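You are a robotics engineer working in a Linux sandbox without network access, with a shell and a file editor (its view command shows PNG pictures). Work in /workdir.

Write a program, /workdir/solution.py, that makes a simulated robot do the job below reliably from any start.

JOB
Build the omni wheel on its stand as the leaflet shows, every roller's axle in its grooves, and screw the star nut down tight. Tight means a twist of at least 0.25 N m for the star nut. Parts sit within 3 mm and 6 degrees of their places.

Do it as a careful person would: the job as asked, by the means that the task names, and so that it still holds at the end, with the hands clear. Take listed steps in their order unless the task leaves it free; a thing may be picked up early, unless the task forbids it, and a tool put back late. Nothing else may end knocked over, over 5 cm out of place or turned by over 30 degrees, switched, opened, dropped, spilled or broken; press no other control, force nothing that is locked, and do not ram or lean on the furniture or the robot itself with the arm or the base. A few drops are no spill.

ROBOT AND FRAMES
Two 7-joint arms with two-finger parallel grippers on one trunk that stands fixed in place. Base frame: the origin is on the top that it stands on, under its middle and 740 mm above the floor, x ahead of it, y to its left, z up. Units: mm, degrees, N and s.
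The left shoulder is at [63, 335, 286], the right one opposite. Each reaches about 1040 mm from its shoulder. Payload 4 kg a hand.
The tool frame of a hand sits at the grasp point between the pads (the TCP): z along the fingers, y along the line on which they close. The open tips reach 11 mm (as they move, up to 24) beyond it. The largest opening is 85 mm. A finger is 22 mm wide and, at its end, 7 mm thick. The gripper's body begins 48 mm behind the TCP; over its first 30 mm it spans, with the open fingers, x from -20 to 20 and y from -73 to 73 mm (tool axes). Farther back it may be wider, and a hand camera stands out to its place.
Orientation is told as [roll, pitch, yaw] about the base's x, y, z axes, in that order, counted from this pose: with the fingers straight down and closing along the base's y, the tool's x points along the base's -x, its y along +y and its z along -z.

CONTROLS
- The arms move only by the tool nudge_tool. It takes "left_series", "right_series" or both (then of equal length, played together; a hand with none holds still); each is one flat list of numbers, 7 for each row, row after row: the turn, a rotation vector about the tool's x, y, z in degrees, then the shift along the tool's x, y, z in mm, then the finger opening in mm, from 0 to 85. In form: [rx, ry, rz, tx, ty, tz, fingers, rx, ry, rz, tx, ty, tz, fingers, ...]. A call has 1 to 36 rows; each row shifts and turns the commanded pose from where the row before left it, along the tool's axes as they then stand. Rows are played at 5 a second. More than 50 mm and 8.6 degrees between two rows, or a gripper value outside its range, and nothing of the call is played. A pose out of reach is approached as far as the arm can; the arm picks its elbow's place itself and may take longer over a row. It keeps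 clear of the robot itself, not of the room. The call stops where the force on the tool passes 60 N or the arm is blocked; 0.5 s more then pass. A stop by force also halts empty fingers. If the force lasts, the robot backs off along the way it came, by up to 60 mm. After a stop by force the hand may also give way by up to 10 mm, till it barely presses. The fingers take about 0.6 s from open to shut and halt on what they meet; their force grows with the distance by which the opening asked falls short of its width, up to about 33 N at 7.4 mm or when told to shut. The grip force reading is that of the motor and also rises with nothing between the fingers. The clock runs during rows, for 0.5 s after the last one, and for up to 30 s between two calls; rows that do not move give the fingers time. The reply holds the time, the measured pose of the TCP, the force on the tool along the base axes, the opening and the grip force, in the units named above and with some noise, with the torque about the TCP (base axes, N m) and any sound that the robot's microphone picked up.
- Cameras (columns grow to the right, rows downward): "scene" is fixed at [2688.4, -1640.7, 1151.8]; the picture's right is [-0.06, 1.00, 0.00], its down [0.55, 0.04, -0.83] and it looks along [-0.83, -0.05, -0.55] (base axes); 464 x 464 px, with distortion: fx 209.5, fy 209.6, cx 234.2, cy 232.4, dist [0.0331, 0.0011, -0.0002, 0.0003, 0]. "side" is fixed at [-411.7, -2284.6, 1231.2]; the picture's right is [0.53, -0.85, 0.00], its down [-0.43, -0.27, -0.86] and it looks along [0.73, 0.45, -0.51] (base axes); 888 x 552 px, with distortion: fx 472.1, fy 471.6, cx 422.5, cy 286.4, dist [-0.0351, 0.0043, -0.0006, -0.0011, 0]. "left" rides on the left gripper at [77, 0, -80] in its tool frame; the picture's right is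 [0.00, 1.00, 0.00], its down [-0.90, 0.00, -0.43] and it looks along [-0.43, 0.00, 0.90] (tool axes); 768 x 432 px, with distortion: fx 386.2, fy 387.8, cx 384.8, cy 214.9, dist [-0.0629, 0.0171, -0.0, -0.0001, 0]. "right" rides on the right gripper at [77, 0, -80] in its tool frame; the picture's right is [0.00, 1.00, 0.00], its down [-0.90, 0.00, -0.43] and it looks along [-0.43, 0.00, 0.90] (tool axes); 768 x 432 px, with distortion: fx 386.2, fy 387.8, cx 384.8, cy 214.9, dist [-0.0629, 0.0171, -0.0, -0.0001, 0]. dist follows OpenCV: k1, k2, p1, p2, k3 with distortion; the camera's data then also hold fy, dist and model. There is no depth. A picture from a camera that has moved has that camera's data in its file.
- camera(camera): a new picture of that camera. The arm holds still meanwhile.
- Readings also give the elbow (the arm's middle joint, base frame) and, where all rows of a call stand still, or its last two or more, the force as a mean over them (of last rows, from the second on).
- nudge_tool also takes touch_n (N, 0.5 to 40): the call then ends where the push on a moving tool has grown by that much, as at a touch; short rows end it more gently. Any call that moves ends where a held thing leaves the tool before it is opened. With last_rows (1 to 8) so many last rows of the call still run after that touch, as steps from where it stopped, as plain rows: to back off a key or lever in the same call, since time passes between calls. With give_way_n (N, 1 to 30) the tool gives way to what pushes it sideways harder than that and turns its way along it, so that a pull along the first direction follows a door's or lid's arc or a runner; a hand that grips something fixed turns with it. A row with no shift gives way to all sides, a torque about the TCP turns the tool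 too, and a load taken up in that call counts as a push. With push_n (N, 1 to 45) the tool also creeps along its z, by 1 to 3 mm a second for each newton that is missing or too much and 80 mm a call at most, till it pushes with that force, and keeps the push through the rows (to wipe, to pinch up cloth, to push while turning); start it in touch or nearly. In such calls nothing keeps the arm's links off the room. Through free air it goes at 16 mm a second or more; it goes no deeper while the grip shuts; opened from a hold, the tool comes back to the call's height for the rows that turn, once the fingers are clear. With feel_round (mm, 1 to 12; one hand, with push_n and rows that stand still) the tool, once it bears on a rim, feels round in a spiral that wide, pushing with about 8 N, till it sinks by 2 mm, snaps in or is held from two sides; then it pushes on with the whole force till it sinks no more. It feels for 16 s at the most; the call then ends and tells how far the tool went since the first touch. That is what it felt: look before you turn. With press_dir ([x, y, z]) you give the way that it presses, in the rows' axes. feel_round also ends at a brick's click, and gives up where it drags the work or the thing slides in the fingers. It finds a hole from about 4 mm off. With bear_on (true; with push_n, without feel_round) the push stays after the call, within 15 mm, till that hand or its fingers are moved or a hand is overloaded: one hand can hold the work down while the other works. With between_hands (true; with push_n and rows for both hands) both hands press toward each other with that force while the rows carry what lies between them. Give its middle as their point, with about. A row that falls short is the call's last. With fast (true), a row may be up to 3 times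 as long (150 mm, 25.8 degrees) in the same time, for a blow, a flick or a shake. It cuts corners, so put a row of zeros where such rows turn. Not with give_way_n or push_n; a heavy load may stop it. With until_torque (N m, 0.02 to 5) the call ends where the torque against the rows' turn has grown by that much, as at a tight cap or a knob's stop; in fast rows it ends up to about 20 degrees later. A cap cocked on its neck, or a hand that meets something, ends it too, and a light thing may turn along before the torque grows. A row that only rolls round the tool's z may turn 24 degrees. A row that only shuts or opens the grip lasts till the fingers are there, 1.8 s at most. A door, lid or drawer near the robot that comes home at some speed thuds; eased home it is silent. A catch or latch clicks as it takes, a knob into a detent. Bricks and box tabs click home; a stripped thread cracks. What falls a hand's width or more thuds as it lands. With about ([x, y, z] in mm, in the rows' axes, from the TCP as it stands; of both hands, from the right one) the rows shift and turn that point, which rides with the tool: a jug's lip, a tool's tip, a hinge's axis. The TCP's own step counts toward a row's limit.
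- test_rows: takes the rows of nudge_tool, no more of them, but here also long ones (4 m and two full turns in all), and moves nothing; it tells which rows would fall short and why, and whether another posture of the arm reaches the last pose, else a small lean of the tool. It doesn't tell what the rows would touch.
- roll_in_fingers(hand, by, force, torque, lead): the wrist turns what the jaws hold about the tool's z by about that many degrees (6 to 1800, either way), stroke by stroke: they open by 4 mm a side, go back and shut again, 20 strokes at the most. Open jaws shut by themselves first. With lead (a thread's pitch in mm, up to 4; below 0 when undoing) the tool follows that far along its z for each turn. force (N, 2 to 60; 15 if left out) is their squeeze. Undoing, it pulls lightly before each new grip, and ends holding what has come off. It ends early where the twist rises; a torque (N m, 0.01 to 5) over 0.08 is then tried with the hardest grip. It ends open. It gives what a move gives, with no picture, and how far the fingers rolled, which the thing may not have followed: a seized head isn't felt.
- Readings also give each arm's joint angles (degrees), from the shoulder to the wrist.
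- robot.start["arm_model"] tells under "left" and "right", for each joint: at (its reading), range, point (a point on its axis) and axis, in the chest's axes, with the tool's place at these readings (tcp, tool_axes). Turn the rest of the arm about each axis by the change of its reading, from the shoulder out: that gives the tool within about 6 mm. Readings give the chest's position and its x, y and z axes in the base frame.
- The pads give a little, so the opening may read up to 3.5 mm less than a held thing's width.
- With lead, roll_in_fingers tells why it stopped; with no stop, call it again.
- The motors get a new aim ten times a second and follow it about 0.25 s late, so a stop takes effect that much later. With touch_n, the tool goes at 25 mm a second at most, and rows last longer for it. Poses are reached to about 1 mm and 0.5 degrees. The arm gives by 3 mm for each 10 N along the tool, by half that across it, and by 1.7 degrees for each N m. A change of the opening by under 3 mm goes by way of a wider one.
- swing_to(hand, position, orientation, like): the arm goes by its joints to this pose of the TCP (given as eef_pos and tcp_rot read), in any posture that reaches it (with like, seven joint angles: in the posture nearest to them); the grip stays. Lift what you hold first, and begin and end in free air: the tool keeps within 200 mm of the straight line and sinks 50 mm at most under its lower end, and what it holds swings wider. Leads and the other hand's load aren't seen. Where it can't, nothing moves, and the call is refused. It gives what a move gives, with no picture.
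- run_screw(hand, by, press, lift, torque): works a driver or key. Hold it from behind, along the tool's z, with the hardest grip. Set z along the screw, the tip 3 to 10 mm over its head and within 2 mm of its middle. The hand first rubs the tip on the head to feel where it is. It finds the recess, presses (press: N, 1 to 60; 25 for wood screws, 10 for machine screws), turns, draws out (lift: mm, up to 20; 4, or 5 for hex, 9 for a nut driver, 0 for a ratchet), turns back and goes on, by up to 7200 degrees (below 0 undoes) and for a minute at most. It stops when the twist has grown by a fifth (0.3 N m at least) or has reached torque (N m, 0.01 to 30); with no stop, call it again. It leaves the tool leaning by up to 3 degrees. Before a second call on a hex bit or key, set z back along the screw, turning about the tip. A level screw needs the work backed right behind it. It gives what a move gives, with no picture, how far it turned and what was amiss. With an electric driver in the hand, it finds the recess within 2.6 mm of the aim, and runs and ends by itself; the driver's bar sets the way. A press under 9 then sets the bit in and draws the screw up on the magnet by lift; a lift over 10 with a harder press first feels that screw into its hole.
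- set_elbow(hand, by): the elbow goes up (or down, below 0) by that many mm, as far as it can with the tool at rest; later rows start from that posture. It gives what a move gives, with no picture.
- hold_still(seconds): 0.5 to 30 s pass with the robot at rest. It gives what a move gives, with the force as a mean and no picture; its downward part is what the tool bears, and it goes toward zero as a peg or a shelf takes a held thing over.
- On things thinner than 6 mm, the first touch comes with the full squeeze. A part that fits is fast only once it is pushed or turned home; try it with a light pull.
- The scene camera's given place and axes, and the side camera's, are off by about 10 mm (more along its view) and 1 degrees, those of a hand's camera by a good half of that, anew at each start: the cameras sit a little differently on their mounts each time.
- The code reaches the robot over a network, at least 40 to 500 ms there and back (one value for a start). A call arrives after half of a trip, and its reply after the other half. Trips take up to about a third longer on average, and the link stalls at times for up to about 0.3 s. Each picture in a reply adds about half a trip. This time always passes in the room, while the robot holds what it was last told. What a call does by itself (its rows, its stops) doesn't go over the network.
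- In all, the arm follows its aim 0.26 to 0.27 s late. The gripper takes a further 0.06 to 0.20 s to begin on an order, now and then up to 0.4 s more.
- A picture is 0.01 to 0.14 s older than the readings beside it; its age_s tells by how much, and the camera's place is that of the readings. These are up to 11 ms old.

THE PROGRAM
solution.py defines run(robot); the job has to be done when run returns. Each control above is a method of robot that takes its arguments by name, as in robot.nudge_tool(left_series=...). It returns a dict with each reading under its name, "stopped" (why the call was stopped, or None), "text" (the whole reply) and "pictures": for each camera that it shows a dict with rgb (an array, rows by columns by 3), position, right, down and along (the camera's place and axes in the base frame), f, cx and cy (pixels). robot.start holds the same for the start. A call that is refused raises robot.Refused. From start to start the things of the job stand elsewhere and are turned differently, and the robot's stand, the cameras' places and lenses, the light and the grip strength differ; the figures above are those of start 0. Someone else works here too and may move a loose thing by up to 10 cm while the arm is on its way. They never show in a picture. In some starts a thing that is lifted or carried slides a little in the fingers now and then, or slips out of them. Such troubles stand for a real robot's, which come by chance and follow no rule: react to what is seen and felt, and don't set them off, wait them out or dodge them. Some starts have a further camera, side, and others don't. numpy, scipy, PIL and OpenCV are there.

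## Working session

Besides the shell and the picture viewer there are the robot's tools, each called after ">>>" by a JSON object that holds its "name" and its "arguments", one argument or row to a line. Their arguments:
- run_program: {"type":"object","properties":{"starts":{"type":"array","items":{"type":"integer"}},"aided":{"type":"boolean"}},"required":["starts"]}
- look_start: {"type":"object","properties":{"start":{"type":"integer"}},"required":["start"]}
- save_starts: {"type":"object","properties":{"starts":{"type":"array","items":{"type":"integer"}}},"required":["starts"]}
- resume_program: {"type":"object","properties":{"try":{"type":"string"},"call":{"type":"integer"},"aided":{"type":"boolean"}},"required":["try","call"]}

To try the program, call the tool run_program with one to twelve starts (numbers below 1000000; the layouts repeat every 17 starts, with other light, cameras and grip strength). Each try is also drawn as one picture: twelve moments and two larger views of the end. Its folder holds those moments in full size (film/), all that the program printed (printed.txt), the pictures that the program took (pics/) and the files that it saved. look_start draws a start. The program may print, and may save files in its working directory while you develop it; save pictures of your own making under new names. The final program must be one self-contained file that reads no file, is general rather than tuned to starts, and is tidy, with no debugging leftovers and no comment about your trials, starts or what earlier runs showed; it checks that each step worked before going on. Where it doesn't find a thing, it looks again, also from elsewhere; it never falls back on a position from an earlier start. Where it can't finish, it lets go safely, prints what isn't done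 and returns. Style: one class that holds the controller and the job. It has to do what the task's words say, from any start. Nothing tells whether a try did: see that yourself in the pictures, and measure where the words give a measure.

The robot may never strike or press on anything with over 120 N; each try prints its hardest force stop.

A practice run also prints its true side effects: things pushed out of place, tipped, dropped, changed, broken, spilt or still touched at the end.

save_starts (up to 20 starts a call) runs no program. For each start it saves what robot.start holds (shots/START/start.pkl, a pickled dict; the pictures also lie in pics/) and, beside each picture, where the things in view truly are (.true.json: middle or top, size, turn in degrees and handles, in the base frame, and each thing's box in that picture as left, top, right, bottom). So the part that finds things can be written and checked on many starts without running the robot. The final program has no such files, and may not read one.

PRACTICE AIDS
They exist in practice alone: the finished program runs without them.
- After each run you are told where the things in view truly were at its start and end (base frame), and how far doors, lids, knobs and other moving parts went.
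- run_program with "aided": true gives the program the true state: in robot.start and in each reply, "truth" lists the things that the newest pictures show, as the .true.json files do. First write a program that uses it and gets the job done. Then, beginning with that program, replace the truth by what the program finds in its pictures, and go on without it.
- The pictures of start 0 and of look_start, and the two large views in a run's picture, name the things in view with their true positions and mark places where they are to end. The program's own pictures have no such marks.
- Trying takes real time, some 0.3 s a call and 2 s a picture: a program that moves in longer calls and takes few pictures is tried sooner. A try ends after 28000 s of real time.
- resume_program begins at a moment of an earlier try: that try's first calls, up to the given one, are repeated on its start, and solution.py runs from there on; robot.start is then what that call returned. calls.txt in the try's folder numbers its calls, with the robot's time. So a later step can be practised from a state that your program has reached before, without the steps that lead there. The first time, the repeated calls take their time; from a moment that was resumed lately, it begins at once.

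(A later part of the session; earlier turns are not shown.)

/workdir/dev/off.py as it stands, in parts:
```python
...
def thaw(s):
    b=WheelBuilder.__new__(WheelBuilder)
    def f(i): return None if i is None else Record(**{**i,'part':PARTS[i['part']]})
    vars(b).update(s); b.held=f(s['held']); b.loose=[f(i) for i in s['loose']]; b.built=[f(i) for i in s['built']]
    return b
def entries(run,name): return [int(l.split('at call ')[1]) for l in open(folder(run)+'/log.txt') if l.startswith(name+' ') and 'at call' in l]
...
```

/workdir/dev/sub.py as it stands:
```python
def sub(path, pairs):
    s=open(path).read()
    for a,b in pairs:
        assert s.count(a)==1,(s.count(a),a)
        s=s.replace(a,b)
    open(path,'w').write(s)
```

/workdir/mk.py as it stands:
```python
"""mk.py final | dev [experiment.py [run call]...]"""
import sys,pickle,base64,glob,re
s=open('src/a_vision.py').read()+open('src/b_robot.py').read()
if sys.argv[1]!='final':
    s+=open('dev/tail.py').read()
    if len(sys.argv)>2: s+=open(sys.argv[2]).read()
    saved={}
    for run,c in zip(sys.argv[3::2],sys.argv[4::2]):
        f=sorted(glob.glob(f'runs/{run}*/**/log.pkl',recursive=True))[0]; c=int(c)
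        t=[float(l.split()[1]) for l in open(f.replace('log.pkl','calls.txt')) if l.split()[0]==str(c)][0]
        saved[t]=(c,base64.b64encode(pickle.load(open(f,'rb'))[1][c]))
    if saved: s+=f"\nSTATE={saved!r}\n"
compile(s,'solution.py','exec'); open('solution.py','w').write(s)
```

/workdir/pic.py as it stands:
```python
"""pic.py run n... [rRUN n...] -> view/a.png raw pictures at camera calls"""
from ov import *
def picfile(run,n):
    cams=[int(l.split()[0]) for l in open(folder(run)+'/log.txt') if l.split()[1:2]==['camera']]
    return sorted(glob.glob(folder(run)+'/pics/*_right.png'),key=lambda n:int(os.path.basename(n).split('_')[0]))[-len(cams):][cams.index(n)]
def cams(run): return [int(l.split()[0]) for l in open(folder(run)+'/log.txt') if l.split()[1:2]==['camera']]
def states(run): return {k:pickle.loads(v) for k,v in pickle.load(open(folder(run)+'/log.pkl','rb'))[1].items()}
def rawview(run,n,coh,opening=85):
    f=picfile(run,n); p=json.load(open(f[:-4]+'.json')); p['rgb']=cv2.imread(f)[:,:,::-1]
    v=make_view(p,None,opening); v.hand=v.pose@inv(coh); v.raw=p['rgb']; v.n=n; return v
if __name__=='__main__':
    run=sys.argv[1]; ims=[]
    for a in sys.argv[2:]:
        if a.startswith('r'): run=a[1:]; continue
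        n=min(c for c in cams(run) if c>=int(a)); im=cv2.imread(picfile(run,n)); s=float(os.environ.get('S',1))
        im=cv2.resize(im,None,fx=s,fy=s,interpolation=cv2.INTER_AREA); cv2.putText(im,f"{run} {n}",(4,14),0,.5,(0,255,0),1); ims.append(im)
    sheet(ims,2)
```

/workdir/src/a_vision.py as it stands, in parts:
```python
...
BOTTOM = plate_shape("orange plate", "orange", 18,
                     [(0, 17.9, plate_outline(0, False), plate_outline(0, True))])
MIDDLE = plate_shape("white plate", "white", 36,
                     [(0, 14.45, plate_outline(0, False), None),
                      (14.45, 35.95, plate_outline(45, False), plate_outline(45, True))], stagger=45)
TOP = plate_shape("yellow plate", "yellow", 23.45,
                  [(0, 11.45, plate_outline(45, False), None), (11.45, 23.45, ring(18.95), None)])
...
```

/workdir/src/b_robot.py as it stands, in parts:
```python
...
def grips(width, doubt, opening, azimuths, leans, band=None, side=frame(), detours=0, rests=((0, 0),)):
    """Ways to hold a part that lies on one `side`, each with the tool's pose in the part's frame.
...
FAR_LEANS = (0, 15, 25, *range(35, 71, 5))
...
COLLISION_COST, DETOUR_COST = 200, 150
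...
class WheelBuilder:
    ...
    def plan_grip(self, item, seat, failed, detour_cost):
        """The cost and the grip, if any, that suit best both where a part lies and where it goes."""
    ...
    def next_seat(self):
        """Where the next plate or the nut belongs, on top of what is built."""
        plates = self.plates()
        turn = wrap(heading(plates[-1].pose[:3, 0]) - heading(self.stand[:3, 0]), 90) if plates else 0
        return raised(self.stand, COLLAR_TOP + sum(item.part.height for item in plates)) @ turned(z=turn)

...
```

```bash
cd /workdir && sed -n 420,830p src/b_robot.py
```

```text
        cost = 0.0
        for margin, weight in ((0.5, COLLISION_COST), (4, 8)):
            cloud = hand_points(opening, margin)
            points = np.stack([put(pose, cloud) for pose in poses])
            cost += weight * (points[..., 2] < np.where(cloud[:, 2] < -20, BOARD_TOP, 0)).any()
            points = points[points[..., 2] < STUD_TOP]
            for part, pose in self.obstacles(but):
                near = points[norm(points[:, :2] - pose[:2, 3]) < part.radius + 5]
                cost += weight * part.inside(put(inv(pose), near)).any()
        return cost

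    def plan_place(self, part, seat, grip, start):
        """Of the turns that the part's symmetry allows, the cost and seat easiest to reach from `start`."""
        seats = [seat @ turned(z=turn) for turn in range(0, 360, part.period)]
        roll = self.posture(start)[0][6]
        costs = [self.strain(s @ grip) + self.strain(at_height(s, STUD_TOP + 15) @ grip)
                 + ((self.posture(s @ grip)[0][6] - roll) / 100) ** 2 for s in seats]
        return min(costs), seats[int(np.argmin(costs))]

    def plan_grip(self, item, seat, failed, detour_cost):
        """The cost and the grip, if any, that suit best both where a part lies and where it goes."""
        plans = []
        for grip in GRIPS[item.part.name]:
            grasp = item.pose @ grip.pose
            cost = abs(grip.lean) / 4 + detour_cost * grip.detours - 50 * item.worth
            cost += self.strain(grasp) + self.strain(backed(grasp, STAND_OFF))
            cost += sum(20 * (abs(grasp[:3, 1] @ other[:3, 1]) > 0.9) + 30 * (gap(grasp, other)[1] < 15)
                        for other in failed if gap(grasp, other)[0] < 30)
            if item.part is not ROLLER and not grip.detours:
                cost += self.plan_place(item.part, seat, grip.pose, grasp)[0]
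            plans.append((cost, grip))
        best = (10 * COLLISION_COST, None)
        for cost, grip in sorted(plans, key=lambda plan: plan[0]):
            if cost >= best[0]:
                break
            stand_off, *way = [backed(item.pose @ grip.pose, back) for back in (STAND_OFF, 50, 20, 0)]
            if self.crowding([stand_off, raised(stand_off, 40)], grip.opening) < COLLISION_COST:
                cost += self.crowding(way, grip.opening, item)
                best = min(best, (cost, grip), key=lambda plan: plan[0])
        return best

    def approach(self, item, grip):
        """Goes to the stand-off and returns close views; the depth of a black part takes two."""
        self.opening["right"] = grip.opening
        stand_off = backed(item.pose @ grip.pose, STAND_OFF)
        if item.part.colour != "black":
            self.travel(stand_off)
            return [self.look()]
        shifts = ((110, 0, 0), (70, 0, 0), (0, 90, 0), (0, -90, 0), (90, 0, -70), (0, 0, -90))
        sides = [stand_off @ frame(shift) for shift in shifts]
        costs = [self.strain(side) + self.crowding(route(stand_off, raised(side, -10)), grip.opening)
                 + 3 * rank for rank, side in enumerate(sides)]
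        self.travel(sides[int(np.argmin(costs))])
        first = self.look()
        self.move(stand_off, rest=3)
        return [first, self.look()]

    def fetch(self, part, seat):
        """Picks up a part of this kind, wherever it lies by now; one on the stand comes first."""
        failed, shifts, detour_cost = [], list(SURVEY_SHIFTS), DETOUR_COST
        spread = [6, 6, 6, 0.2 if part is ROLLER else 5, 5, 6]
        for _ in range(16):
            while not self.has_loose(part):
                if not shifts:
                    raise Unfinished(f"no {part.name} was found within reach")
                self.survey([part], shifts.pop(0))
            items = [item for item in self.loose if item.part is part]
            items = [item for item in items if self.off_axis(item.pose) < 70] or items
            _, grip, item = min(((*self.plan_grip(item, seat, failed, detour_cost), item) for item in items),
                                key=lambda plan: plan[0])
            if grip is None:
                self.forget(items)
                continue
            try:
                views = self.approach(item, grip)
            except Mishap:
                failed.append(item.pose @ grip.pose)
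                continue
            result = self.recognise(part, item.pose, views, spread, item, 20)
            if result is None:
                self.forget([item])
                self.note(part, views[-1])
                continue
            moved, item.pose = gap(result.pose, item.pose), result.pose
            if not np.all(np.less(moved, (14, 10))):
                continue
            if not self.grasp(item, grip):
                failed.append(item.pose @ grip.pose)
            elif grip.detours:
                detour_cost += DETOUR_COST
                self.lay_aside()
                self.survey([part])
            else:
                return
        raise Unfinished(f"the {part.name} could not be picked up")

    def close_on(self, grasp, grip):
        """Comes down round a part and shuts the fingers; tells whether they hold it as they should."""
        if not self.feel(backed(grasp, 2), 6):
            return False
        self.settle(grasp, [1.0, 1.5, 0.8, 1.5, 1.5, 1.5], tries=5)
        self.set_fingers(0)
        return abs(self.width() - grip.width) < grip.doubt

    def grasp(self, item, grip):
        """Takes hold of a part from the stand-off and lifts it; tells whether it is in the hand."""
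        part, grasp, on_post = item.part, item.pose @ grip.pose, self.off_axis(item.pose) < 10
        holds = self.close_on(grasp, grip)
        in_hand, start = inv(self.hand()) @ item.pose, self.hand()
        if holds:
            self.feel(raised(start, STUD_TOP + 8 - item.pose[2, 3] if on_post else 10), 15)
            self.play([], rest=3)
            if part is ROLLER and self.force()[2] < -1.8:  # too heavy: its cradle has come along
                holds = False
                self.feel(start, 5)
        if not holds or self.width() < 3:
            self.set_fingers(grip.opening)
            self.move(backed(grasp, STAND_OFF))
            return False
        if part is ROLLER and not grip.detours:
            in_hand = frame(in_hand[:3, 3] * [1, 0, 1], FINGERS_DOWN)
        if part.colour != "black" and tilt(item.pose) < 3 and self.off_axis(item.pose) > 150:
            self.vacant.append(levelled(item.pose))
        self.held = Record(part=part, grip=grip, pose=in_hand, width=self.width(), firm=True)
        self.forget([other for other in self.loose if other is item or other.part is part is not ROLLER])
        lifted = raised(self.hand(), 14)
        self.play([lifted, *route(lifted, backed(lifted, 40 if on_post else STAND_OFF))], rest=2)
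        if not grip.detours:
            self.check_hold(self.look())
        return True

    def check_hold(self, view):
        """Measures anew how the held part sits in the fingers."""
        part, grip = self.held.part, self.held.grip
        spread = [3, 0.5, 3, 1, 1, 1] if part is ROLLER else [3, 3, 3, 4, 4, 4]
        for slack in (12, 40):
            result = self.refit(part, view.hand @ self.held.pose, [view], spread, slack=slack)
            if result is not None and abs(self.width() - grip.width) < grip.doubt + 1:
                self.held.pose = inv(view.hand) @ result.pose
                return
        raise Mishap(f"the {part.name} does not sit right in the fingers")

    def carried(self):
        return self.hand() @ self.held.pose

    def off_axis(self, pose):
        return norm(pose[:2, 3] - self.stand[:2, 3])

    def let_go(self, opening, distance=STAND_OFF):
        self.held = None
        self.set_fingers(opening)
        self.move(backed(self.hand(), distance), rest=3)

    def set_down(self):
        """Lowers what the fingers hold until it rests where a plate has lain, or else straight down."""
        part = self.held.part
        if self.off_axis(self.carried()) < 10:
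            self.feel(raised(self.hand(), max(STUD_TOP + 8 - self.carried()[2, 3], 0)), 20)
        free = [place for place in self.vacant
                if all(gap(place, item.pose)[0] > part.radius + item.part.radius for item in self.loose)]
        goals = [place @ turned(z=turn) @ rest
                 for place, turn, rest in product(free, range(0, 360, 15), self.held.grip.rests)]

        def cost(goal):
            way = [raised(goal, -40), backed(raised(goal, -40), STAND_OFF), at_height(goal, TRAVEL_HEIGHT)]
            return sum(map(self.strain, way)) + self.crowding(way, self.width()) + self.off_axis(goal) / 2

        if goals:
            with suppress(Mishap):
                self.travel(min(goals, key=cost))
        self.feel(raised(self.hand(), -self.carried()[2, 3] - 5), 4)

    def lay_aside(self):
        """Lays the held part down for a better grip.

        A plate on its rim has to come down on its underside: the thick one is tipped so far that it
        follows the fingers as they leave, a thin one is stood upright and pulled over.
        """
        self.set_down()
        part, pose = self.held.part, self.carried()
        self.let_go(self.held.grip.opening, 110)
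        if abs(tilt(pose) - 90) < 10:
            outward = pose[:3, 2]
            hook = frame(put(pose, UP * (part.height + 25)) + UP * 55, hand_axes(heading(outward), 25))
            self.opening["right"] = 56.0
            self.travel(hook)
            self.move(frame(-100 * outward) @ hook)

    def free_hand(self, seat=None):
        """Lets go without a fall: over its seat a part is left there, elsewhere it is laid down."""
        if self.held is not None:
            self.held.firm = False
            offset = self.carried()[:3, 3] - (np.inf if seat is None else seat[:3, 3])
            if self.width() > 3 and not (norm(offset[:2]) < 5 and offset[2] < 20):
                self.set_down()
            self.let_go(min(self.width() + 16, 85), 40)
        self.rise()

    # ------------------------------------------------------------ the steps

    def plates(self):
        return [item for item in self.built if item.part.colour != "black"]

    def next_seat(self):
        """Where the next plate or the nut belongs, on top of what is built."""
        plates = self.plates()
        turn = wrap(heading(plates[-1].pose[:3, 0]) - heading(self.stand[:3, 0]), 90) if plates else 0
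        return raised(self.stand, COLLAR_TOP + sum(item.part.height for item in plates)) @ turned(z=turn)

    def pocket(self, plate, turn):
        """Where a roller lies with its axle in the plate's grooves."""
        top = levelled(at_height(plate.pose, plate.top))
        return top @ turned(z=turn) @ frame([AXLE_RADIUS, 0, -AXLE_DEPTH])

    def add(self, part, find_seat, place, inspect):
        """Fetches a part and places it, again if need be, until `inspect` finds it in its seat."""
        for _ in range(6):
            try:
                self.fetch(part, find_seat())
                place(find_seat())
            except Mishap:
                self.free_hand(find_seat())
                self.follow_stand()
            pose = inspect(find_seat())
            if pose is not None:
                self.built.append(Record(part=part, pose=pose, top=find_seat()[2, 3] + part.height))
                return
            self.search(part)
        raise Unfinished(f"the {part.name} does not go into its place")

    def lower(self, stages, twist):
        """Feels the held part down through those of the poses that lie below it, up to a touch."""
        for stage in stages:
            goal = stage @ turned(z=twist) @ inv(self.held.pose)
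            if goal[2, 3] < self.hand()[2, 3] + 2:
                if not self.feel(goal, 8):
                    return
                if stage is not stages[-1]:
                    self.settle(goal, [0.6, 0.6, 0.8, 0.6, 0.6, 0.6])

    def thread_on(self, stages, home):
        """Lowers the held part through poses on the stand's axis, and lets go at height `home`."""
        self.travel(at_height(stages[0], STUD_TOP + 15) @ inv(self.held.pose))
        twists = [0, 0.7, -0.7, 0, 1.5, -1.5, 0.7, -0.7, 2.5, -2.5]
        for attempt in range(len(twists)):
            self.check_hold(self.look())
            self.lower(stages, twists[0])
            if attempt and self.carried()[2, 3] > max(POST_TOP - 6, home + 2.5):
                self.play([], rest=2, push_n=8, feel_round=4, press_dir=(-self.hand()[2, :3]).tolist())
            above = self.carried()[2, 3] - home
            if above < -5:
                self.move(raised(self.hand(), 30))
                raise Mishap(f"nothing bears the {self.held.part.name}")
            if above < 2.5:
                self.let_go(self.held.grip.opening)
                return
            if above < 13:  # its pockets have met the ends of the rollers
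                twists.pop(0)
            self.move(raised(self.hand(), 5))
        raise Mishap(f"the {self.held.part.name} does not go down")

    def see_on_stand(self, part, guess, low, high):
        """The pose of a part that is seen on the stand's axis between two heights, or None."""
        x, y, z = guess[:3, 3]
        for attempt in range(2):
            near = gap(self.hand(), guess)[0] < 150 and attempt == 0
            view = self.look() if near else self.look_down_at(x + 40 * attempt, y, z, 250)
            results = [self.refit(part, guess @ turned(z=turn), [view], [1, 1, 4, 2, 2, 5])
                       for turn in (range(0, NUT.period, 10) if part is NUT else [0])]
            best = max(filter(None, results), key=lambda result: result.support, default=None)
            if best is not None and low < best.pose[2, 3] < high and self.off_axis(best.pose) < 3:
                return best.pose
        return None

    def add_plate(self, part):
        def place(seat):
            aim = self.plan_place(part, seat, inv(self.held.pose), self.hand())[1]
            square_on = aim @ turned(z=wrap(heading(self.stand[:3, 0]) - heading(aim[:3, 0]), 90))
            self.thread_on([*(at_height(square_on, z) for z in (STUD_TOP + 4, POST_TOP + 2, POST_TOP - 8)),
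                            raised(aim, 13), raised(aim, -8)], seat[2, 3])

        self.add(part, self.next_seat, place,
                 lambda seat: self.see_on_stand(part, seat, seat[2, 3] - 4, seat[2, 3] + 3))

    def add_bottom_plate(self):
        """The first plate, once it sits, also serves to refine the camera's place on the hand."""
        self.add_plate(BOTTOM)
        plate, stations = self.built[-1], ((110, 25, 210), (20, 0, 220), (-90, 0, 220))
        result = self.calibrate(BOTTOM, plate.pose, [], stations, [(STAND, self.stand)])
        if result.support > 0.6:
            plate.pose, self.mount = result.pose, result.mount

    def lay_roller(self, plate, turn):
        """Brings the axle over its grooves, the finger tips just above the plate, and lets it sink in."""
        self.travel(raised(self.pocket(plate, turn), 55) @ inv(self.held.pose))
        view = self.look()
        self.check_hold(view)
        result = self.refit(plate.part, plate.pose, [view], [1, 1, 1, 0.5, 0.5, 3], plate)
        if result is None:
            raise Mishap(f"the {plate.part.name} is not in its place")
        plate.pose = result.pose
        goal = at_height(self.pocket(plate, turn) @ inv(self.held.pose), plate.top + 1.5 + finger_reach(62))
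        for _ in range(3):
            self.settle(raised(goal, 14), [1, 0.8, 2, 1, 1, 1])
            self.feel(goal, 5)
            if self.hand()[2, 3] < goal[2, 3] + 3:
                self.settle(goal, [0.9, 0.45, 1, 1, 1, 0.8])
                self.let_go(70, 32)
                return
            self.move(raised(self.hand(), 8))
        raise Mishap("the roller does not go into its pocket")

    def touch_roller(self, seat):
        """Feels the barrel's top, which lies low enough only with the axle in both grooves."""
        tips_on_top = raised(seat, BARREL_RADIUS + finger_reach(0)) @ frame(rotation=FINGERS_DOWN)
        self.travel(raised(tips_on_top, 16))
        for _ in range(3):
            self.set_fingers(0)
            touched = not self.feel(raised(tips_on_top, -6), 3)
            excess = self.hand()[2, 3] - tips_on_top[2, 3]
            if not touched or excess > 14:
                return None
            if excess < 2:
                return seat
            self.move(raised(tips_on_top, 20))
            self.set_fingers(70)
            pinch = at_height(tips_on_top, seat[2, 3] + AXLE_DEPTH + 2 + finger_reach(43))
            self.feel(pinch, 5)
            self.settle(pinch, [1, 0.5, 1, 1, 1, 1])
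            self.set_fingers(41)  # the barrel's ends between the pads centre it in the pocket
            self.let_go(70, 30)
        return None

    def add_rollers(self, first_turn):
        plate = self.built[-1]
        for turn in range(first_turn, 360, 90):
            self.add(ROLLER, lambda: self.pocket(plate, turn), lambda _: self.lay_roller(plate, turn),
                     self.touch_roller)

    def add_nut(self):
        """Leaves the nut on the stud, resting on the start of the thread."""
        def place(seat):
            aim = self.plan_place(NUT, seat, inv(self.held.pose), self.hand())[1]
            self.thread_on([at_height(aim, STUD_TOP + 3), raised(aim, -8)], THREAD_TOP + 0.5)

        self.add(NUT, lambda: at_height(self.stand, THREAD_TOP), place,
                 lambda seat: self.see_on_stand(NUT, seat, THREAD_TOP - 8, THREAD_TOP + 6))

    def screw_down(self):
        """Turns the nut stroke by stroke; tells whether it stood a firm twist twice running."""
        firm = 0
        for _ in range(7):
            self.settle(frame([*self.stand[:2, 3], self.hand()[2, 3]],
                              hand_axes(heading(self.hand()[:3, 0]), 0)), [0.5, 0.5, 1, 0.6, 0.6, 3])
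            self.order(self.robot.roll_in_fingers, hand="right", by=900, lead=PITCH, force=15, torque=TWIST)
            stop = self.reading["stopped"] or ""
            slipping_at = re.search(r"about ([\d.]+) N m", stop)
            twist = TWIST if "torque asked for" in stop else float(slipping_at[1]) if slipping_at else 0
            firm = firm + 1 if twist > 2 * TIGHT else 0
            if firm == 2:
                return True
        return False

    def tighten_nut(self):
        """Starts the thread under a light push, then turns the nut until it bears on the plate."""
        nut, home = self.built.pop(), self.built[-1].top
        for _ in range(3):
            upright = levelled(frame([*self.stand[:2, 3], nut.pose[2, 3]], nut.pose[:3, :3]))
            grip = min((grip for grip in GRIPS[NUT.name] if grip.lean == 0),
                       key=lambda grip: abs(self.posture(upright @ grip.pose)[0][6] - 115))
            self.opening["right"] = grip.opening
            self.travel(backed(upright @ grip.pose, 40))
            self.close_on(upright @ grip.pose, grip)
            self.play([self.hand() @ turned(z=angle) for angle in range(12, 181, 12)], rest=1,
                      push_n=4, until_torque=0.3)
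            self.set_fingers(56)
            self.move(self.hand() @ turned(z=-120))
            tight = self.screw_down()
            self.let_go(60)
            nut.pose = self.see_on_stand(NUT, at_height(self.stand, home + 1), home - 4, STUD_TOP)
            if nut.pose is None:
                break
            if tight and nut.pose[2, 3] < home + 4:
                return
        raise Unfinished("the star nut is not tight on the plate")

    def get_ready(self):
        self.park_left_arm()
        self.find_stand()
        self.survey([BOTTOM, MIDDLE, TOP, NUT, ROLLER])

    def build(self):
        steps = [("finding the stand and the parts", self.get_ready),
                 ("the orange plate", self.add_bottom_plate),
                 ("the lower rollers", lambda: self.add_rollers(0)),
                 ("the white plate", lambda: self.add_plate(MIDDLE)),
                 ("the upper rollers", lambda: self.add_rollers(45)),
                 ("the yellow plate", lambda: self.add_plate(TOP)),
                 ("putting the star nut on", self.add_nut),
                 ("tightening the star nut", self.tighten_nut)]
        try:
            while steps:
                steps[0][1]()
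                steps.pop(0)
        except (Mishap, Unfinished, self.robot.Refused) as trouble:
            print(f"Stopped because {trouble}. Not done: {', '.join(name for name, _ in steps)}.")
        self.free_hand()


def run(robot):
    WheelBuilder(robot).build()
```

```bash
cd /workdir && diff dev/a_vision_v4.py src/a_vision.py; diff dev/b_robot_v4.py src/b_robot.py; cat dev/e7.py; cat dev/tail.py
```

```text
154,155c154,158
< def shape(name, edges, inside, outline, level, **more):
<     """A part's edges and volume; `outline` is what it looks like from above, at `level`."""
---
> def shape(name, edges, inside, outline, level, flips=(), **more):
>     """A part's edges and volume; `outline` is what it looks like from above, at `level`.
> 
>     Its `sides` are the part as it should lie and, for a plate, overturned with the same outline on top.
>     """
159c162
<                   outline=prism_edges(outline, 0, 0, ("top",), 1.0), **more)
---
>                   outline=prism_edges(outline, 0, 0, ("top",), 1.0), sides=[frame(), *flips], **more)
162c165
< def plate_shape(name, colour, height, decks):
---
> def plate_shape(name, colour, height, decks, stagger=0):
165c168
<     edges, layers = [prism_edges(hole, 0, height, ("top",))], []
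---
>     edges, layers = [prism_edges(hole, 0, height, ("top", "bottom"))], []
175c178,179
<     return shape(name, edges, layered(layers), outline if grooved is None else grooved, level,
---
>     flip = frame(UP * level) @ turned(z=stagger) @ turned(x=180)
>     return shape(name, edges, layered(layers), outline if grooved is None else grooved, level, [flip],
231c235
<                       (14.45, 35.95, plate_outline(45, False), plate_outline(45, True))])
---
>                       (14.45, 35.95, plate_outline(45, False), plate_outline(45, True))], stagger=45)
45,46c45,46
< def grips(width, doubt, opening, azimuths, leans, band=None, makeshift=False):
<     """Ways to hold a part, each with the tool's pose in the part's frame.
---
> def grips(width, doubt, opening, azimuths, leans, band=None, side=frame(), detours=0, rests=((0, 0),)):
>     """Ways to hold a part that lies on one `side`, each with the tool's pose in the part's frame.
49,50c49,51
<     keep within the heights of `band`, or else take the part's origin. A makeshift grip serves only
<     to lay the part down somewhere better.
---
>     keep within the heights of `band`, or else take the part's origin. With `detours`, the part has
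>     to be laid down and taken anew that many times. Each of `rests` is a way to lay it down: how far
>     beyond a free place, and by how much the hand leans further for it.
58,60c59,62
<             tips = rot(UP * azimuth) @ [(high - low) * np.tan(slope) / 2, 0, low + 11 * np.sin(slope)]
<         ways.append(Record(pose=frame(tips - finger_reach(width) * axes[:, 2], axes), lean=lean,
<                            width=width, doubt=doubt, opening=opening, makeshift=makeshift))
---
>             tips = rot(UP * azimuth) @ [(high - low) * np.tan(slope) / 2, 0, low + 11 * abs(np.sin(slope))]
>         ways.append(Record(pose=side @ frame(tips - finger_reach(width) * axes[:, 2], axes), lean=lean,
>                            width=width, doubt=doubt, opening=opening, detours=detours,
>                            rests=[frame([beyond, 0, 95], hand_axes(0, lean + by)) for beyond, by in rests]))
63a66,72
> def righting_grips(plate, first_azimuth, leans, band, rest):
>     """Grips to set an overturned plate on its rim or, where there is no room for that, to move it clear."""
>     pockets, overturned = range(first_azimuth, 360, 90), plate.sides[1]
>     return (grips(58, 4, 74, pockets, leans, band, overturned, detours=1, rests=[rest])
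>             + grips(58, 4, 74, pockets, (0, 15, 30), band, overturned, detours=2))
> 
> 
66,68c75,81
<     BOTTOM.name: grips(58, 4, 74, range(0, 360, 90), (30, 35, 40), band=(3, 18)),
<     MIDDLE.name: grips(58, 4, 74, range(45, 360, 90), range(0, 41, 10), band=(19, 36)),
<     TOP.name: grips(38, 4, 56, range(0, 360, 30), FAR_LEANS, band=(13.5, 23.5)),
---
>     BOTTOM.name: grips(58, 4, 74, range(0, 360, 90), (30, 35, 40), band=(3, 18))
>     + grips(58, 4, 74, range(0, 360, 90), (0, 15), band=(3, 18), detours=1)
>     + righting_grips(BOTTOM, 0, (-30, -35), band=(3, 18), rest=(50, 90)),
>     MIDDLE.name: grips(58, 4, 74, range(45, 360, 90), range(0, 41, 10), band=(19, 36))
>     + righting_grips(MIDDLE, 45, (-40, -45), band=(23, 36), rest=(15, 122)),
>     TOP.name: grips(38, 4, 56, range(0, 360, 30), FAR_LEANS, band=(13.5, 23.5))
>     + righting_grips(TOP, 45, (-30, -35), band=(-3, 11.5), rest=(50, 92)),
70,71c83,84
<     ROLLER.name: grips(62, 1.3, 76, (0, 180), (0, 10, 20, 30, 40, 45, 50))
<     + grips(32, 3, 48, (90, 270), (0, 15, 30, 45), makeshift=True),
---
>     ROLLER.name: grips(62, 1.3, 76, (0, 180), (0, 10, 20, 30, 40, 45, 50), rests=[(0, 0), (0, 30)])
>     + grips(32, 3, 48, (90, 270), (0, 15, 30, 45), detours=1),
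82c95
< COLLISION_COST = 200
---
> COLLISION_COST, DETOUR_COST = 200, 150
289,290c302,306
<         """Fits a loose part near `guess`; where that does not convince, also as leaning on an edge."""
<         results = [self.refit(part, guess, views, spread, but, slack)]
---
>         """Fits a loose part near `guess`; where that does not convince, also as leaning on an edge.
> 
>         A plate counts as seen from its underside only where that fits clearly better.
>         """
>         plain = [self.refit(part, guess @ side, views, spread, but, slack) for side in part.sides]
293,294c309,310
<             leans = leans[::3] if len(views) > 1 and results[0] is None else []
<         elif results[0] is not None and results[0].support > 0.8:
---
>             leans = leans[::3] if len(views) > 1 and not any(plain) else []
>         elif any(result.support > 0.8 for result in filter(None, plain)):
297c313
<             leans = [*leans, *ring(20, 8), *ring(35, 10)]
---
>             leans, slack = [*leans, *ring(20, 8), *ring(35, 10), *ring(55, 12)], 15
299,302c315,322
<         results += [self.refit(part, levelled(guess @ pivot) @ turned(x, y) @ inv(pivot), views,
<                                [*spread[:3], 5, 5, spread[5]], but, slack) for x, y in leans]
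<         return max((result for result in results if self.is_plausible(part, result)),
<                    key=lambda result: result.support + 0.05 * (result is results[0]), default=None)
---
>         level = levelled(min((guess @ side for side in part.sides), key=tilt) @ pivot)
>         leaning = [self.refit(part, level @ turned(x, y) @ inv(pivot) @ side, views,
>                               [*spread[:3], 5, 5, spread[5]], but, slack)
>                    for (x, y), side in product(leans, part.sides)]
>         scored = [(result.support + bonus - 0.08 * ((inv(result.pose) @ views[-1].pose)[2, 3] < 0), result)
>                   for results, bonus in ((plain, 0.05), (leaning, 0)) for result in results
>                   if self.is_plausible(part, result)]
>         return max(scored, key=lambda entry: entry[0], default=(0, None))[1]
419c439
<     def plan_grip(self, item, seat, failed):
---
>     def plan_grip(self, item, seat, failed, detour_cost):
424c444
<             cost = grip.lean / 4 + 80 * grip.makeshift - 50 * item.worth
---
>             cost = abs(grip.lean) / 4 + detour_cost * grip.detours - 50 * item.worth
428c448
<             if item.part is not ROLLER:
---
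>             if item.part is not ROLLER and not grip.detours:
459c479
<         failed, shifts = [], list(SURVEY_SHIFTS)
---
>         failed, shifts, detour_cost = [], list(SURVEY_SHIFTS), DETOUR_COST
468c488
<             _, grip, item = min(((*self.plan_grip(item, seat, failed), item) for item in items),
---
>             _, grip, item = min(((*self.plan_grip(item, seat, failed, detour_cost), item) for item in items),
488,489c508,510
<             elif grip.makeshift:
<                 self.free_hand()
---
>             elif grip.detours:
>                 detour_cost += DETOUR_COST
>                 self.lay_aside()
518c539
<         if part is ROLLER and not grip.makeshift:
---
>         if part is ROLLER and not grip.detours:
526c547
<         if not grip.makeshift:
---
>         if not grip.detours:
559,561c580,586
<         leans = (0, 20, 40) if part is ROLLER and not self.held.grip.makeshift else (0,)
<         goals = [raised(place, 60) @ turned(z=turn) @ turned(y=-lean) @ inv(self.held.pose)
<                  for place, turn, lean in product(free, range(0, 360, 30), leans)]
---
>         goals = [place @ turned(z=turn) @ rest
>                  for place, turn, rest in product(free, range(0, 360, 15), self.held.grip.rests)]
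> 
>         def cost(goal):
>             way = [raised(goal, -40), backed(raised(goal, -40), STAND_OFF), at_height(goal, TRAVEL_HEIGHT)]
>             return sum(map(self.strain, way)) + self.crowding(way, self.width()) + self.off_axis(goal) / 2
> 
564c589
<                 self.travel(min(goals, key=lambda goal: self.strain(goal) + self.strain(raised(goal, -50))))
---
>                 self.travel(min(goals, key=cost))
565a591,606
> 
>     def lay_aside(self):
>         """Lays the held part down for a better grip.
> 
>         A plate on its rim has to come down on its underside: the thick one is tipped so far that it
>         follows the fingers as they leave, a thin one is stood upright and pulled over.
>         """
>         self.set_down()
>         part, pose = self.held.part, self.carried()
>         self.let_go(self.held.grip.opening, 110)
>         if abs(tilt(pose) - 90) < 10:
>             outward = pose[:3, 2]
>             hook = frame(put(pose, UP * (part.height + 25)) + UP * 55, hand_axes(heading(outward), 25))
>             self.opening["right"] = 56.0
>             self.travel(hook)
>             self.move(frame(-100 * outward) @ hook)
# stress test: every plate is overturned before it is wanted
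import random
def main(b):
    rnd = random.Random(int(abs(b.reading['right_eef_pos'][0]*10)))
    def truth():
        t = b.robot.camera(camera='scene').get('truth', []); t = t['things'] if isinstance(t, dict) else t
        say('TRUTH', [(x['centre'], x.get('tilt')) for x in t if 'wheel plate' in x['name']])
    def overturn(part):
        keep = GRIPS[part.name]
        flip = [g for g in (righting_grips(TOP, 45, (-30,), (1.5, 12), (50, 89)) if part is TOP else keep) if g.lean < 0]
        def plan():
            item = b.lying(part)[0] if hasattr(b, 'lying') else [i for i in b.loose if i.part is part][0]
            item.pose = item.pose @ part.sides[1]; GRIPS[part.name] = flip
            grip = b.plan_grip(item, None, [], 0)[1]; GRIPS[part.name] = keep
            return item, grip
        try:
            item, grip = plan()
            if grip is None or b.strain(item.pose @ grip.pose) > 300:
                item.pose = item.pose @ part.sides[1]
                b.fetch(part, b.next_seat()); b.lay_aside(); b.survey([part]); item, grip = plan()
            r = b.recognise(part, item.pose, b.approach(item, grip), [6, 6, 6, 5, 5, 6], but=item, slack=20)
            say('!! seen with tilt', tilt(r.pose))
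            item.pose = r.pose @ part.sides[1]; vacant = [*b.vacant, levelled(r.pose)]
            if b.grasp(item, grip):
                b.vacant = vacant
                b.lay_aside(); b.vacant = vacant
            say(f"!! OVERTURNED {part.name} (call {N[0]})")
        except Exception: say(traceback.format_exc()); b.free_hand()
        GRIPS[part.name] = keep
        b.search(part)
    _add = WheelBuilder.add_plate; _lay = WheelBuilder.lay_aside
    def lay_aside(self): _lay(self); say('!! laid aside', N[0]); truth()
    def add_plate(self, part): overturn(part); _add(self, part)
    WheelBuilder.add_plate = add_plate; WheelBuilder.lay_aside = lay_aside
    if SHORT: WheelBuilder.add_rollers = lambda self, t: None; WheelBuilder.add_nut = WheelBuilder.tighten_nut = lambda self: None
    b.build()
SHORT = True


# ---- development tail
import pickle, time, traceback, base64, sys
np.set_printoptions(precision=1, suppress=True, linewidth=200)
LOG = []; N = [0]; OUT = open('log.txt', 'w')
def say(*a): print(*a, file=OUT, flush=True)
def P(p): return f"{p[:3,3]} h{heading(p[:3,0]):.1f} t{min(tilt(p),180-tilt(p)):.1f}"
class Spy:
    def __init__(s, r): s.r = r; s.start = r.start; s.Refused = r.Refused
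    def __getattr__(s, k):
        f = getattr(s.r, k)
        def g(**kw):
            try: r = f(**kw); N[0] += 1
            except s.Refused as e: say(f"!! Refused {k} {e} {kw if k == 'swing_to' else ''} (call {N[0]})"); raise
            if k != 'camera' and 'right_eef_pos' in r:
                ex = [l for l in r['text'].split('\n') if not l.startswith(('t:', 'left_', 'right_', 'chest', "right joints allow", "left joints allow"))]
                o = {a: b for a, b in kw.items() if 'series' not in a and k != 'swing_to'}
                n = len(kw.get('right_series', kw.get('left_series', []))) // 7
                say(f"  {N[0]} {k[:5]}{n} {o or ''} t{r['t']} {r['right_eef_pos']} {r['right_tcp_rot']} F{r['right_wrist_force']} M{r['right_moment']} w{r['right_grip_width']} q{np.round(r['right_joint angles']).astype(int).tolist()}", r['stopped'] or '', ex or '')
            else: say(f"  {N[0]} {k}", r['text'][:200] if k != 'camera' else '')
            return r
        return g
_fit = fit
def fit(part, guess, spread, views, mount, others=(), *a, **k):
    r = _fit(part, guess, spread, views, mount, others, *a, **k)
    d = inv(guess) @ r.pose
    if r.support > .55 or a[:1] != (0,): say(f"    fit {part.name} {P(r.pose)} d{d[:3,3]}{rot_vector(d)} s{r.support:.2f}" + (f" mount {r.mount[:3,3]} {rot_vector(r.mount).round(2).tolist()}" if 'mount_spread' in k else ''))
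    LOG.append(dict(n=views[-1].n, first=(views[0].n, views[0].hand, views[0].opening), part=part.name, guess=guess, pose=r.pose, mount=r.mount, support=r.support, hand=views[-1].hand, opening=views[-1].opening, spread=spread, others=[(o.name, p) for o, p in others], a=a))
    return r
_look = WheelBuilder.look
def look(self):
    v = _look(self); v.n = N[0]; return v
WheelBuilder.look = look
PARTS = {p.name: p for p in (STAND, BOTTOM, MIDDLE, TOP, NUT, ROLLER)}
def freeze(b):
    def f(i): return None if i is None else {**vars(i), 'part': i.part.name}
    return dict(mount=b.mount, bench=b.bench, stand=b.stand, held=f(b.held), loose=[f(i) for i in b.loose], built=[f(i) for i in b.built], opening=dict(b.opening), camera_on_hand=b.camera_on_hand, shoulder=b.shoulder, links=b.links, vacant=list(b.vacant))
def thaw(robot, s):
    b = WheelBuilder.__new__(WheelBuilder); b.robot = robot; b.reading = robot.start
    def f(i): return None if i is None else Record(**{**i, 'part': PARTS[i['part']]})
    vars(b).update(s); b.held = f(s['held']); b.loose = [f(i) for i in s['loose']]; b.built = [f(i) for i in s['built']]
    return b
STATES = {}
def traced(name):
    f = getattr(WheelBuilder, name)
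    def g(self, *a, **k):
        say(f"{name} {[getattr(x, 'name', None) or getattr(getattr(x, 'part', None), 'name', None) or (x if np.isscalar(x) else '') for x in a]} at call {N[0]}")
        STATES[N[0]] = pickle.dumps(freeze(self))
        try: r = f(self, *a, **k)
        except (Mishap, Unfinished) as e:
            if not hasattr(e, 'said'): e.said = say(f"!! {type(e).__name__} {e} (call {N[0]})")
            raise
        if isinstance(r, (bool, np.bool_)): say(f"{name} -> {r}")
        if name.startswith(('see_', 'touch_')) and r is None: say(f"!! {name} -> None (call {N[0]})")
        return r
    setattr(WheelBuilder, name, g)
for _n in dir(WheelBuilder):
    if _n.startswith(('add_', 'find_', 'survey', 'search', 'fetch', 'grasp', 'let_go', 'thread', 'lay_', 'touch_', 'tighten', 'free_', 'set_down', 'see_', 'follow_')): traced(_n)
_run = run
def run(robot):
    t = time.time(); c = time.process_time()
    try:
        if STATE:
            N[0], state = STATE[min(STATE, key=lambda t: abs(t - robot.start['t']))]; main(thaw(Spy(robot), pickle.loads(base64.b64decode(state))))
        elif main: main(WheelBuilder(Spy(robot)))
        else: _run(Spy(robot))
    except Exception: print(traceback.format_exc()[-1500:]); say(traceback.format_exc())
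    pickle.dump((LOG, STATES), open('log.pkl', 'wb')); print('calls', N[0], 'real', round(time.time() - t), 'cpu', round(time.process_time() - c))
main = STATE = None
```

```bash
cd /workdir && cp src/b_robot.py dev/b_robot_v5_allright.py && cp src/a_vision.py dev/a_vision_v5.py && cat > dev/ed30.py <<'EOF'
import sys; sys.path.insert(0,'dev')
from sub import sub
sub('src/b_robot.py', [
('''def righting_grips(plate, first_azimuth, leans, band, rest):
    """Grips to set an overturned plate on its rim or, where there is no room for that, to move it clear."""
    pockets, overturned = range(first_azimuth, 360, 90), plate.sides[1]
    return (grips(58, 4, 74, pockets, leans, band, overturned, detours=1, rests=[rest])
            + grips(58, 4, 74, pockets, (0, 15, 30), band, overturned, detours=2))
''', '''def bottom_grips(leans, **more):
    return grips(58, 4, 74, range(0, 360, 90), leans, band=(3, 18), **more)
'''),
('''    BOTTOM.name: grips(58, 4, 74, range(0, 360, 90), (30, 35, 40), band=(3, 18))
    + grips(58, 4, 74, range(0, 360, 90), (0, 15), band=(3, 18), detours=1)
    + righting_grips(BOTTOM, 0, (-30, -35), band=(3, 18), rest=(50, 90)),
    MIDDLE.name: grips(58, 4, 74, range(45, 360, 90), range(0, 41, 10), band=(19, 36))
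    + righting_grips(MIDDLE, 45, (-40, -45), band=(23, 36), rest=(15, 122)),
    TOP.name: grips(38, 4, 56, range(0, 360, 30), FAR_LEANS, band=(13.5, 23.5))
    + righting_grips(TOP, 45, (-30, -35), band=(-3, 11.5), rest=(50, 92)),
''', '''    BOTTOM.name: bottom_grips((30, 35, 40)) + bottom_grips((0, 15), detours=1)
    + bottom_grips((-30, -35), side=BOTTOM.sides[1], detours=1, rests=[(50, 90)])
    + bottom_grips((0, 15, 30), side=BOTTOM.sides[1], detours=2),
    MIDDLE.name: grips(58, 4, 74, range(45, 360, 90), range(0, 41, 10), band=(19, 36)),
    TOP.name: grips(38, 4, 56, range(0, 360, 30), FAR_LEANS, band=(13.5, 23.5)),
'''),
('COLLISION_COST, DETOUR_COST = 200, 150','COLLISION_COST, DETOUR_COST = 200, 190'),
('''        """Lays the held part down for a better grip.

        A plate on its rim has to come down on its underside: the thick one is tipped so far that it
        follows the fingers as they leave, a thin one is stood upright and pulled over.
        """
''','''        """Lays the held part down for a better grip; an overturned plate goes on its rim and is tipped."""
'''),
('no {part.name} was found within reach','no {part.name} was found that the hand can take'),
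])
EOF
python3 dev/ed30.py && python3 mk.py final && awk 'length>110{print FILENAME": "FNR": "length}' solution.py; python3 -m pyflakes solution.py 2>&1 | head; wc -l solution.py; ls dev; cat sm.py
```

```text
python3.13: No module named pyflakes
1297 solution.py
a_vision_v4.py
a_vision_v5.py
b_robot_hook.py
b_robot_v1.py
b_robot_v2.py
b_robot_v3.py
b_robot_v4.py
b_robot_v5_allright.py
ba.py
base.py
cam.py
e1.py
e2.py
e3.py
e4.py
e5.py
e6.py
e7.py
ed30.py
kin.py
meas.pkl
meas2.pkl
measure.py
measure2.py
o1.py
o10.py
o11.py
o12.py
o13.py
o14.py
o15.py
o2.py
o3.py
o4.py
o5.py
o6.py
o7.py
o8.py
o9.py
off.py
rec_new.py
sub.py
t1.py
t2.py
t3.py
tail.py
truth.pkl
vis.py
"""compact summary of a run: notable lines only"""
import sys,glob,re,ast
for run in sys.argv[1:]:
  for f in sorted(glob.glob(f'runs/{run}*/log.txt')):
    out=[]; step=''; press=''; last=-9
    for l in open(f):
        if 'at call' in l: step=l.split(' at call')[0].replace("'",'').replace('[','').replace(']','').replace(' plate','')
        m=re.match(r'  (\d+) (\w+) (\{.*?\})? *t([\d.]+) (\[.*?\]) (\[.*?\]) F(\[.*?\]) M(\[.*?\]) w([\d.]+) q(\[.*?\])(.*)',l)
        if m:
            F=ast.literal_eval(m.group(7)); q=ast.literal_eval(m.group(10)); rest=m.group(11).strip()
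            p=re.search(r'hardest press[^:]*: (\d+)',rest); press=p.group(1) if p else press
            rest=re.sub(r"'(hardest press|stops so far|the left upper)[^']*',? ?",'',rest).replace('[]','').strip()
            rest=re.sub(r'stopped in row \d+ \(right hand\): |; the commanded.*','',rest)
            if 'changed by as much' in rest: rest='' if sum(x*x for x in F)<150 else 'touch'
            if sum(x*x for x in F)>150 or rest or abs(q[2])>30:
                n=int(m.group(1))
                if n-last>1 or rest: out.append(f"{n} {step[:18]} {m.group(2)} {m.group(5)} F{F} {q if abs(q[2])>30 else ''} {rest[:110]}".replace(', ',' '))
                last=n
        elif '-> False' in l or l.startswith('!!') or 'Error' in l or 'Unfinished' in l or 'Refused' in l: out.append(l.strip()[:150])
    print('==',f.split('/')[1],'press',press); print('\n'.join(out[:25]))
```

```bash
cd /workdir && cat dev/o15.py; echo ------; cat dev/o14.py; echo ------; cat dev/off.py
```

```text
from off import *
run='024_start15'; S=states(run); b=thaw(S[68])
for n in (64,68,71,74,80,83):
    v=rawview(run,n,b.camera_on_hand)
    for floor in (25,45):
        g=spot(BOTTOM,v,v.pose@b.mount,WORK_AREA,floor,b.bench,3); t=time.time()
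        for guess in g:
            pivot=frame(UP*18)
            R=[b.refit(BOTTOM,levelled(guess@pivot)@turned(z=tz)@turned(x,y)@inv(pivot),[v],[5,5,8,5,5,5],None,sl) for x,y in ring(55,12) for tz,sl in ((0,0),(0,15),(30,15),(60,15))]
            print(n,floor,guess[:2,3],[(i%4,put(r.pose,UP*9),round(tilt(r.pose)),round(r.support,2)) for i,r in enumerate(R) if r],round(time.time()-t,1))
------
from off import *
rng=np.random.default_rng(0)
base=dict(GRIPS); extra={}
for tw,az,band,ls in zip(OVERTURNED,(0,45,45),((3,18),(23,36),(9,23.5)),((-30,),(-35,-45),(-30,-40))):
    extra[tw.name]=grips(59,5,74,range(az,360,90),ls,band=band,makeshift=True)
    for g in extra[tw.name]: g.pose=raised(g.pose,22*abs(np.sin(np.radians(g.lean)))); g.lean=abs(g.lean)
A=[]
for run in ('023_start51','023_start55','023_start60','023_start64','023_start57','023_start58'):
    S=states(run)
    for k,(part,tw) in enumerate(zip((BOTTOM,MIDDLE,TOP),OVERTURNED)):
        c=entries(run,'thread_on')[k]; b=thaw({**S[c],'held':None}); b.held=None
        for _ in range(16):
            r=rng.uniform(125,220); a=rng.uniform(0,2*np.pi); xy=b.stand[:2,3]+r*np.array([np.cos(a),np.sin(a)])
            if xy[1]>-40 or xy[1]<-370 or xy[0]<380 or any(norm(xy-i.pose[:2,3])<61+i.part.radius for i in b.loose): continue
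            item=Record(part=tw,pose=frame([*xy,0],rot([0,0,rng.uniform(0,90)])),worth=0)
            row=[]
            for G in (base,extra):
                GRIPS[tw.name]=G[tw.name]; cc,gr=b.plan_grip(item,None,[]); row.append(int(cc))
                if G is base: why=(round(b.strain(item.pose@gr.pose)),b.posture(item.pose@gr.pose)[0][4:].round(),round(b.posture(item.pose@gr.pose)[1])) if gr else None
            A.append(row)
            if row[0]>250: print(k,xy-b.stand[:2,3],xy,row,why)
A=np.array(A); print(len(A),(A[:,0]<250).mean(),(A[:,1]<250).mean(),(A.min(1)<250).mean())
------
import sys,time; sys.path.insert(0,'/workdir')
from pic import *
exec(open('/workdir/src/a_vision.py').read()+open('/workdir/src/b_robot.py').read())
PARTS={p.name:p for p in (STAND,BOTTOM,MIDDLE,TOP,NUT,ROLLER)}
np.set_printoptions(precision=1,suppress=True,linewidth=200)
TRUTH=pickle.load(open('/workdir/dev/truth.pkl','rb'))
def thaw(s):
    b=WheelBuilder.__new__(WheelBuilder)
    def f(i): return None if i is None else Record(**{**i,'part':PARTS[i['part']]})
    vars(b).update(s); b.held=f(s['held']); b.loose=[f(i) for i in s['loose']]; b.built=[f(i) for i in s['built']]
    return b
def entries(run,name): return [int(l.split('at call ')[1]) for l in open(folder(run)+'/log.txt') if l.startswith(name+' ') and 'at call' in l]
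def truth_dist(run,item):
    T=TRUTH[int(run.split('start')[1])%17]; key={'roller':'roller','star nut':'nut'}.get(item.part.name,'plate')
    c=put(item.pose,UP*(0 if item.part is ROLLER else item.part.height/2))
    d=[c-np.array(t['centre']) for t in T if key in t['name']]
    return min(d,key=lambda v:norm(v[:2]))
```

```bash
cd /workdir && sed -i 's/COLLISION_COST, DETOUR_COST = 200, 190/COLLISION_COST, DETOUR_COST = 300, 190/' src/b_robot.py && cat > dev/o16.py <<'EOF'
from off import *
import glob,os
seen={}
for f in sorted(glob.glob('/workdir/runs/*/log.txt')):
    run=f.split('/')[-2]; n=int(run[:3])
    if 17<=n<=23 and os.path.exists(os.path.dirname(f)+'/log.pkl'): seen[int(run.split('start')[1])%17]=run
for L,run in sorted(seen.items()):
    try:
        S=states(run); c=entries(run,'fetch')[0]; b=thaw(S[c])
    except Exception as e: print(L,run,'skip',e); continue
    row=[]
    for item in b.loose:
        cost,g=b.plan_grip(item,b.next_seat(),[],DETOUR_COST)
        row.append(f"{item.part.name[:3]}{int(cost)}/{g.lean if g else None}{'D' if g and g.detours else ''}")
    print(L,run,' '.join(row),flush=True)
EOF
cd dev && time python3 o16.py
```

```text
0 023_start51 ora-40/30 sta-48/0 whi-43/10 yel-35/35 rol-37/20 rol-31/20 rol-43/10 rol-14/30 rol-29/20 rol-38/10 rol-32/10 rol-3/45
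1 023_start52 ora-38/30 whi-44/0 sta-32/45 yel-34/35 rol-44/10 rol-19/30 rol-45/10 rol-38/20 rol-29/20 rol-35/10 rol-29/10 rol-1/45
2 023_start53 ora-43/30 sta-49/0 whi-45/0 yel-41/25 rol-27/30 rol-41/10 rol-42/10 rol-28/20 rol-12/30 rol-36/10 rol0/45 rol-37/10
4 023_start55 ora-40/30 whi-41/10 yel28/55 sta21/55 rol-45/10 rol-42/20 rol-44/10 rol-20/30 rol-4/40 rol-30/10 rol-37/0 rol-29/10
5 019_start5 ora-41/30 yel-18/0 whi-42/10 yel-37/35 sta-37/35 rol-39/20 rol-44/10 rol-41/20 rol-7/40 rol-24/20 rol-39/10 rol-38/10 rol-1/50
6 023_start57 ora-34/30 sta-51/0 whi-41/10 yel-33/35 rol-36/20 rol-45/10 rol-44/10 rol-31/20 rol-17/30 rol-2/45 rol-41/10 rol-31/10
7 023_start58 ora-42/30 whi-37/20 yel-47/0 sta-40/35 rol-47/10 rol-48/10 rol-19/30 rol-45/0 rol-38/20 rol-29/20 rol-30/10 rol0/40
8 023_start59 ora-43/30 whi-40/10 yel-35/45 sta-47/15 rol-43/10 rol-43/10 rol-27/20 rol-6/40 rol-42/10 rol-34/20 rol-33/10 rol9/50
9 023_start60 ora-41/30 whi-41/10 yel-38/35 sta132/65 rol-46/10 rol-42/20 rol-16/30 rol-26/20 rol-41/10 rol-4/40 rol-34/0 rol-29/10
10 019_start10 whi-37/10 ora-37/30 yel-28/55 sta-43/25 rol-31/0 rol-37/20 rol-47/10 rol-43/10 rol-14/30 rol-28/20 rol0/40 rol-37/0 rol-24/10
11 023_start62 whi-39/10 sta-50/0 ora-41/30 yel-37/35 rol-39/10 rol-44/10 rol-27/30 rol-27/20 rol-17/30 rol-37/10 rol-30/10 rol0/45
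12 019_start12 ora-41/30 whi-37/0 yel-39/25 sta-39/25 rol-42/10 rol-40/20 rol-7/40 rol-35/20 rol-23/30 rol-43/10 rol-3/45 rol-34/10
13 023_start64 ora-12/30 whi-42/0 yel-35/40 sta-38/35 rol-42/20 rol-47/10 rol-46/10 rol-21/30 rol-2/40 rol-30/20 rol-36/0 rol-34/10
14 019_start14 rol267/0 ora117/30 whi-41/0 yel-36/35 sta-37/40 rol-45/10 rol-40/10 rol-31/20 rol-17/30 rol-46/10 rol-37/20 rol-38/10 rol-2/45
15 023_start66 ora-37/30 sta-49/0 whi-43/0 yel-33/35 rol-34/20 rol-46/10 rol-47/10 rol-15/30 rol-35/10 rol-3/40 rol-41/0 rol-22/10
16 023_start67 ora-41/30 whi-43/10 yel-37/35 sta-41/25 rol-46/10 rol-44/10 rol-24/30 rol-10/40 rol-38/10 rol-32/20 rol-44/10 rol-7/40
real	0m57.000s
user	0m56.688s
sys	0m0.200s
```

```bash
cd /workdir && python3 mk.py dev
```

```text
(no output)
```

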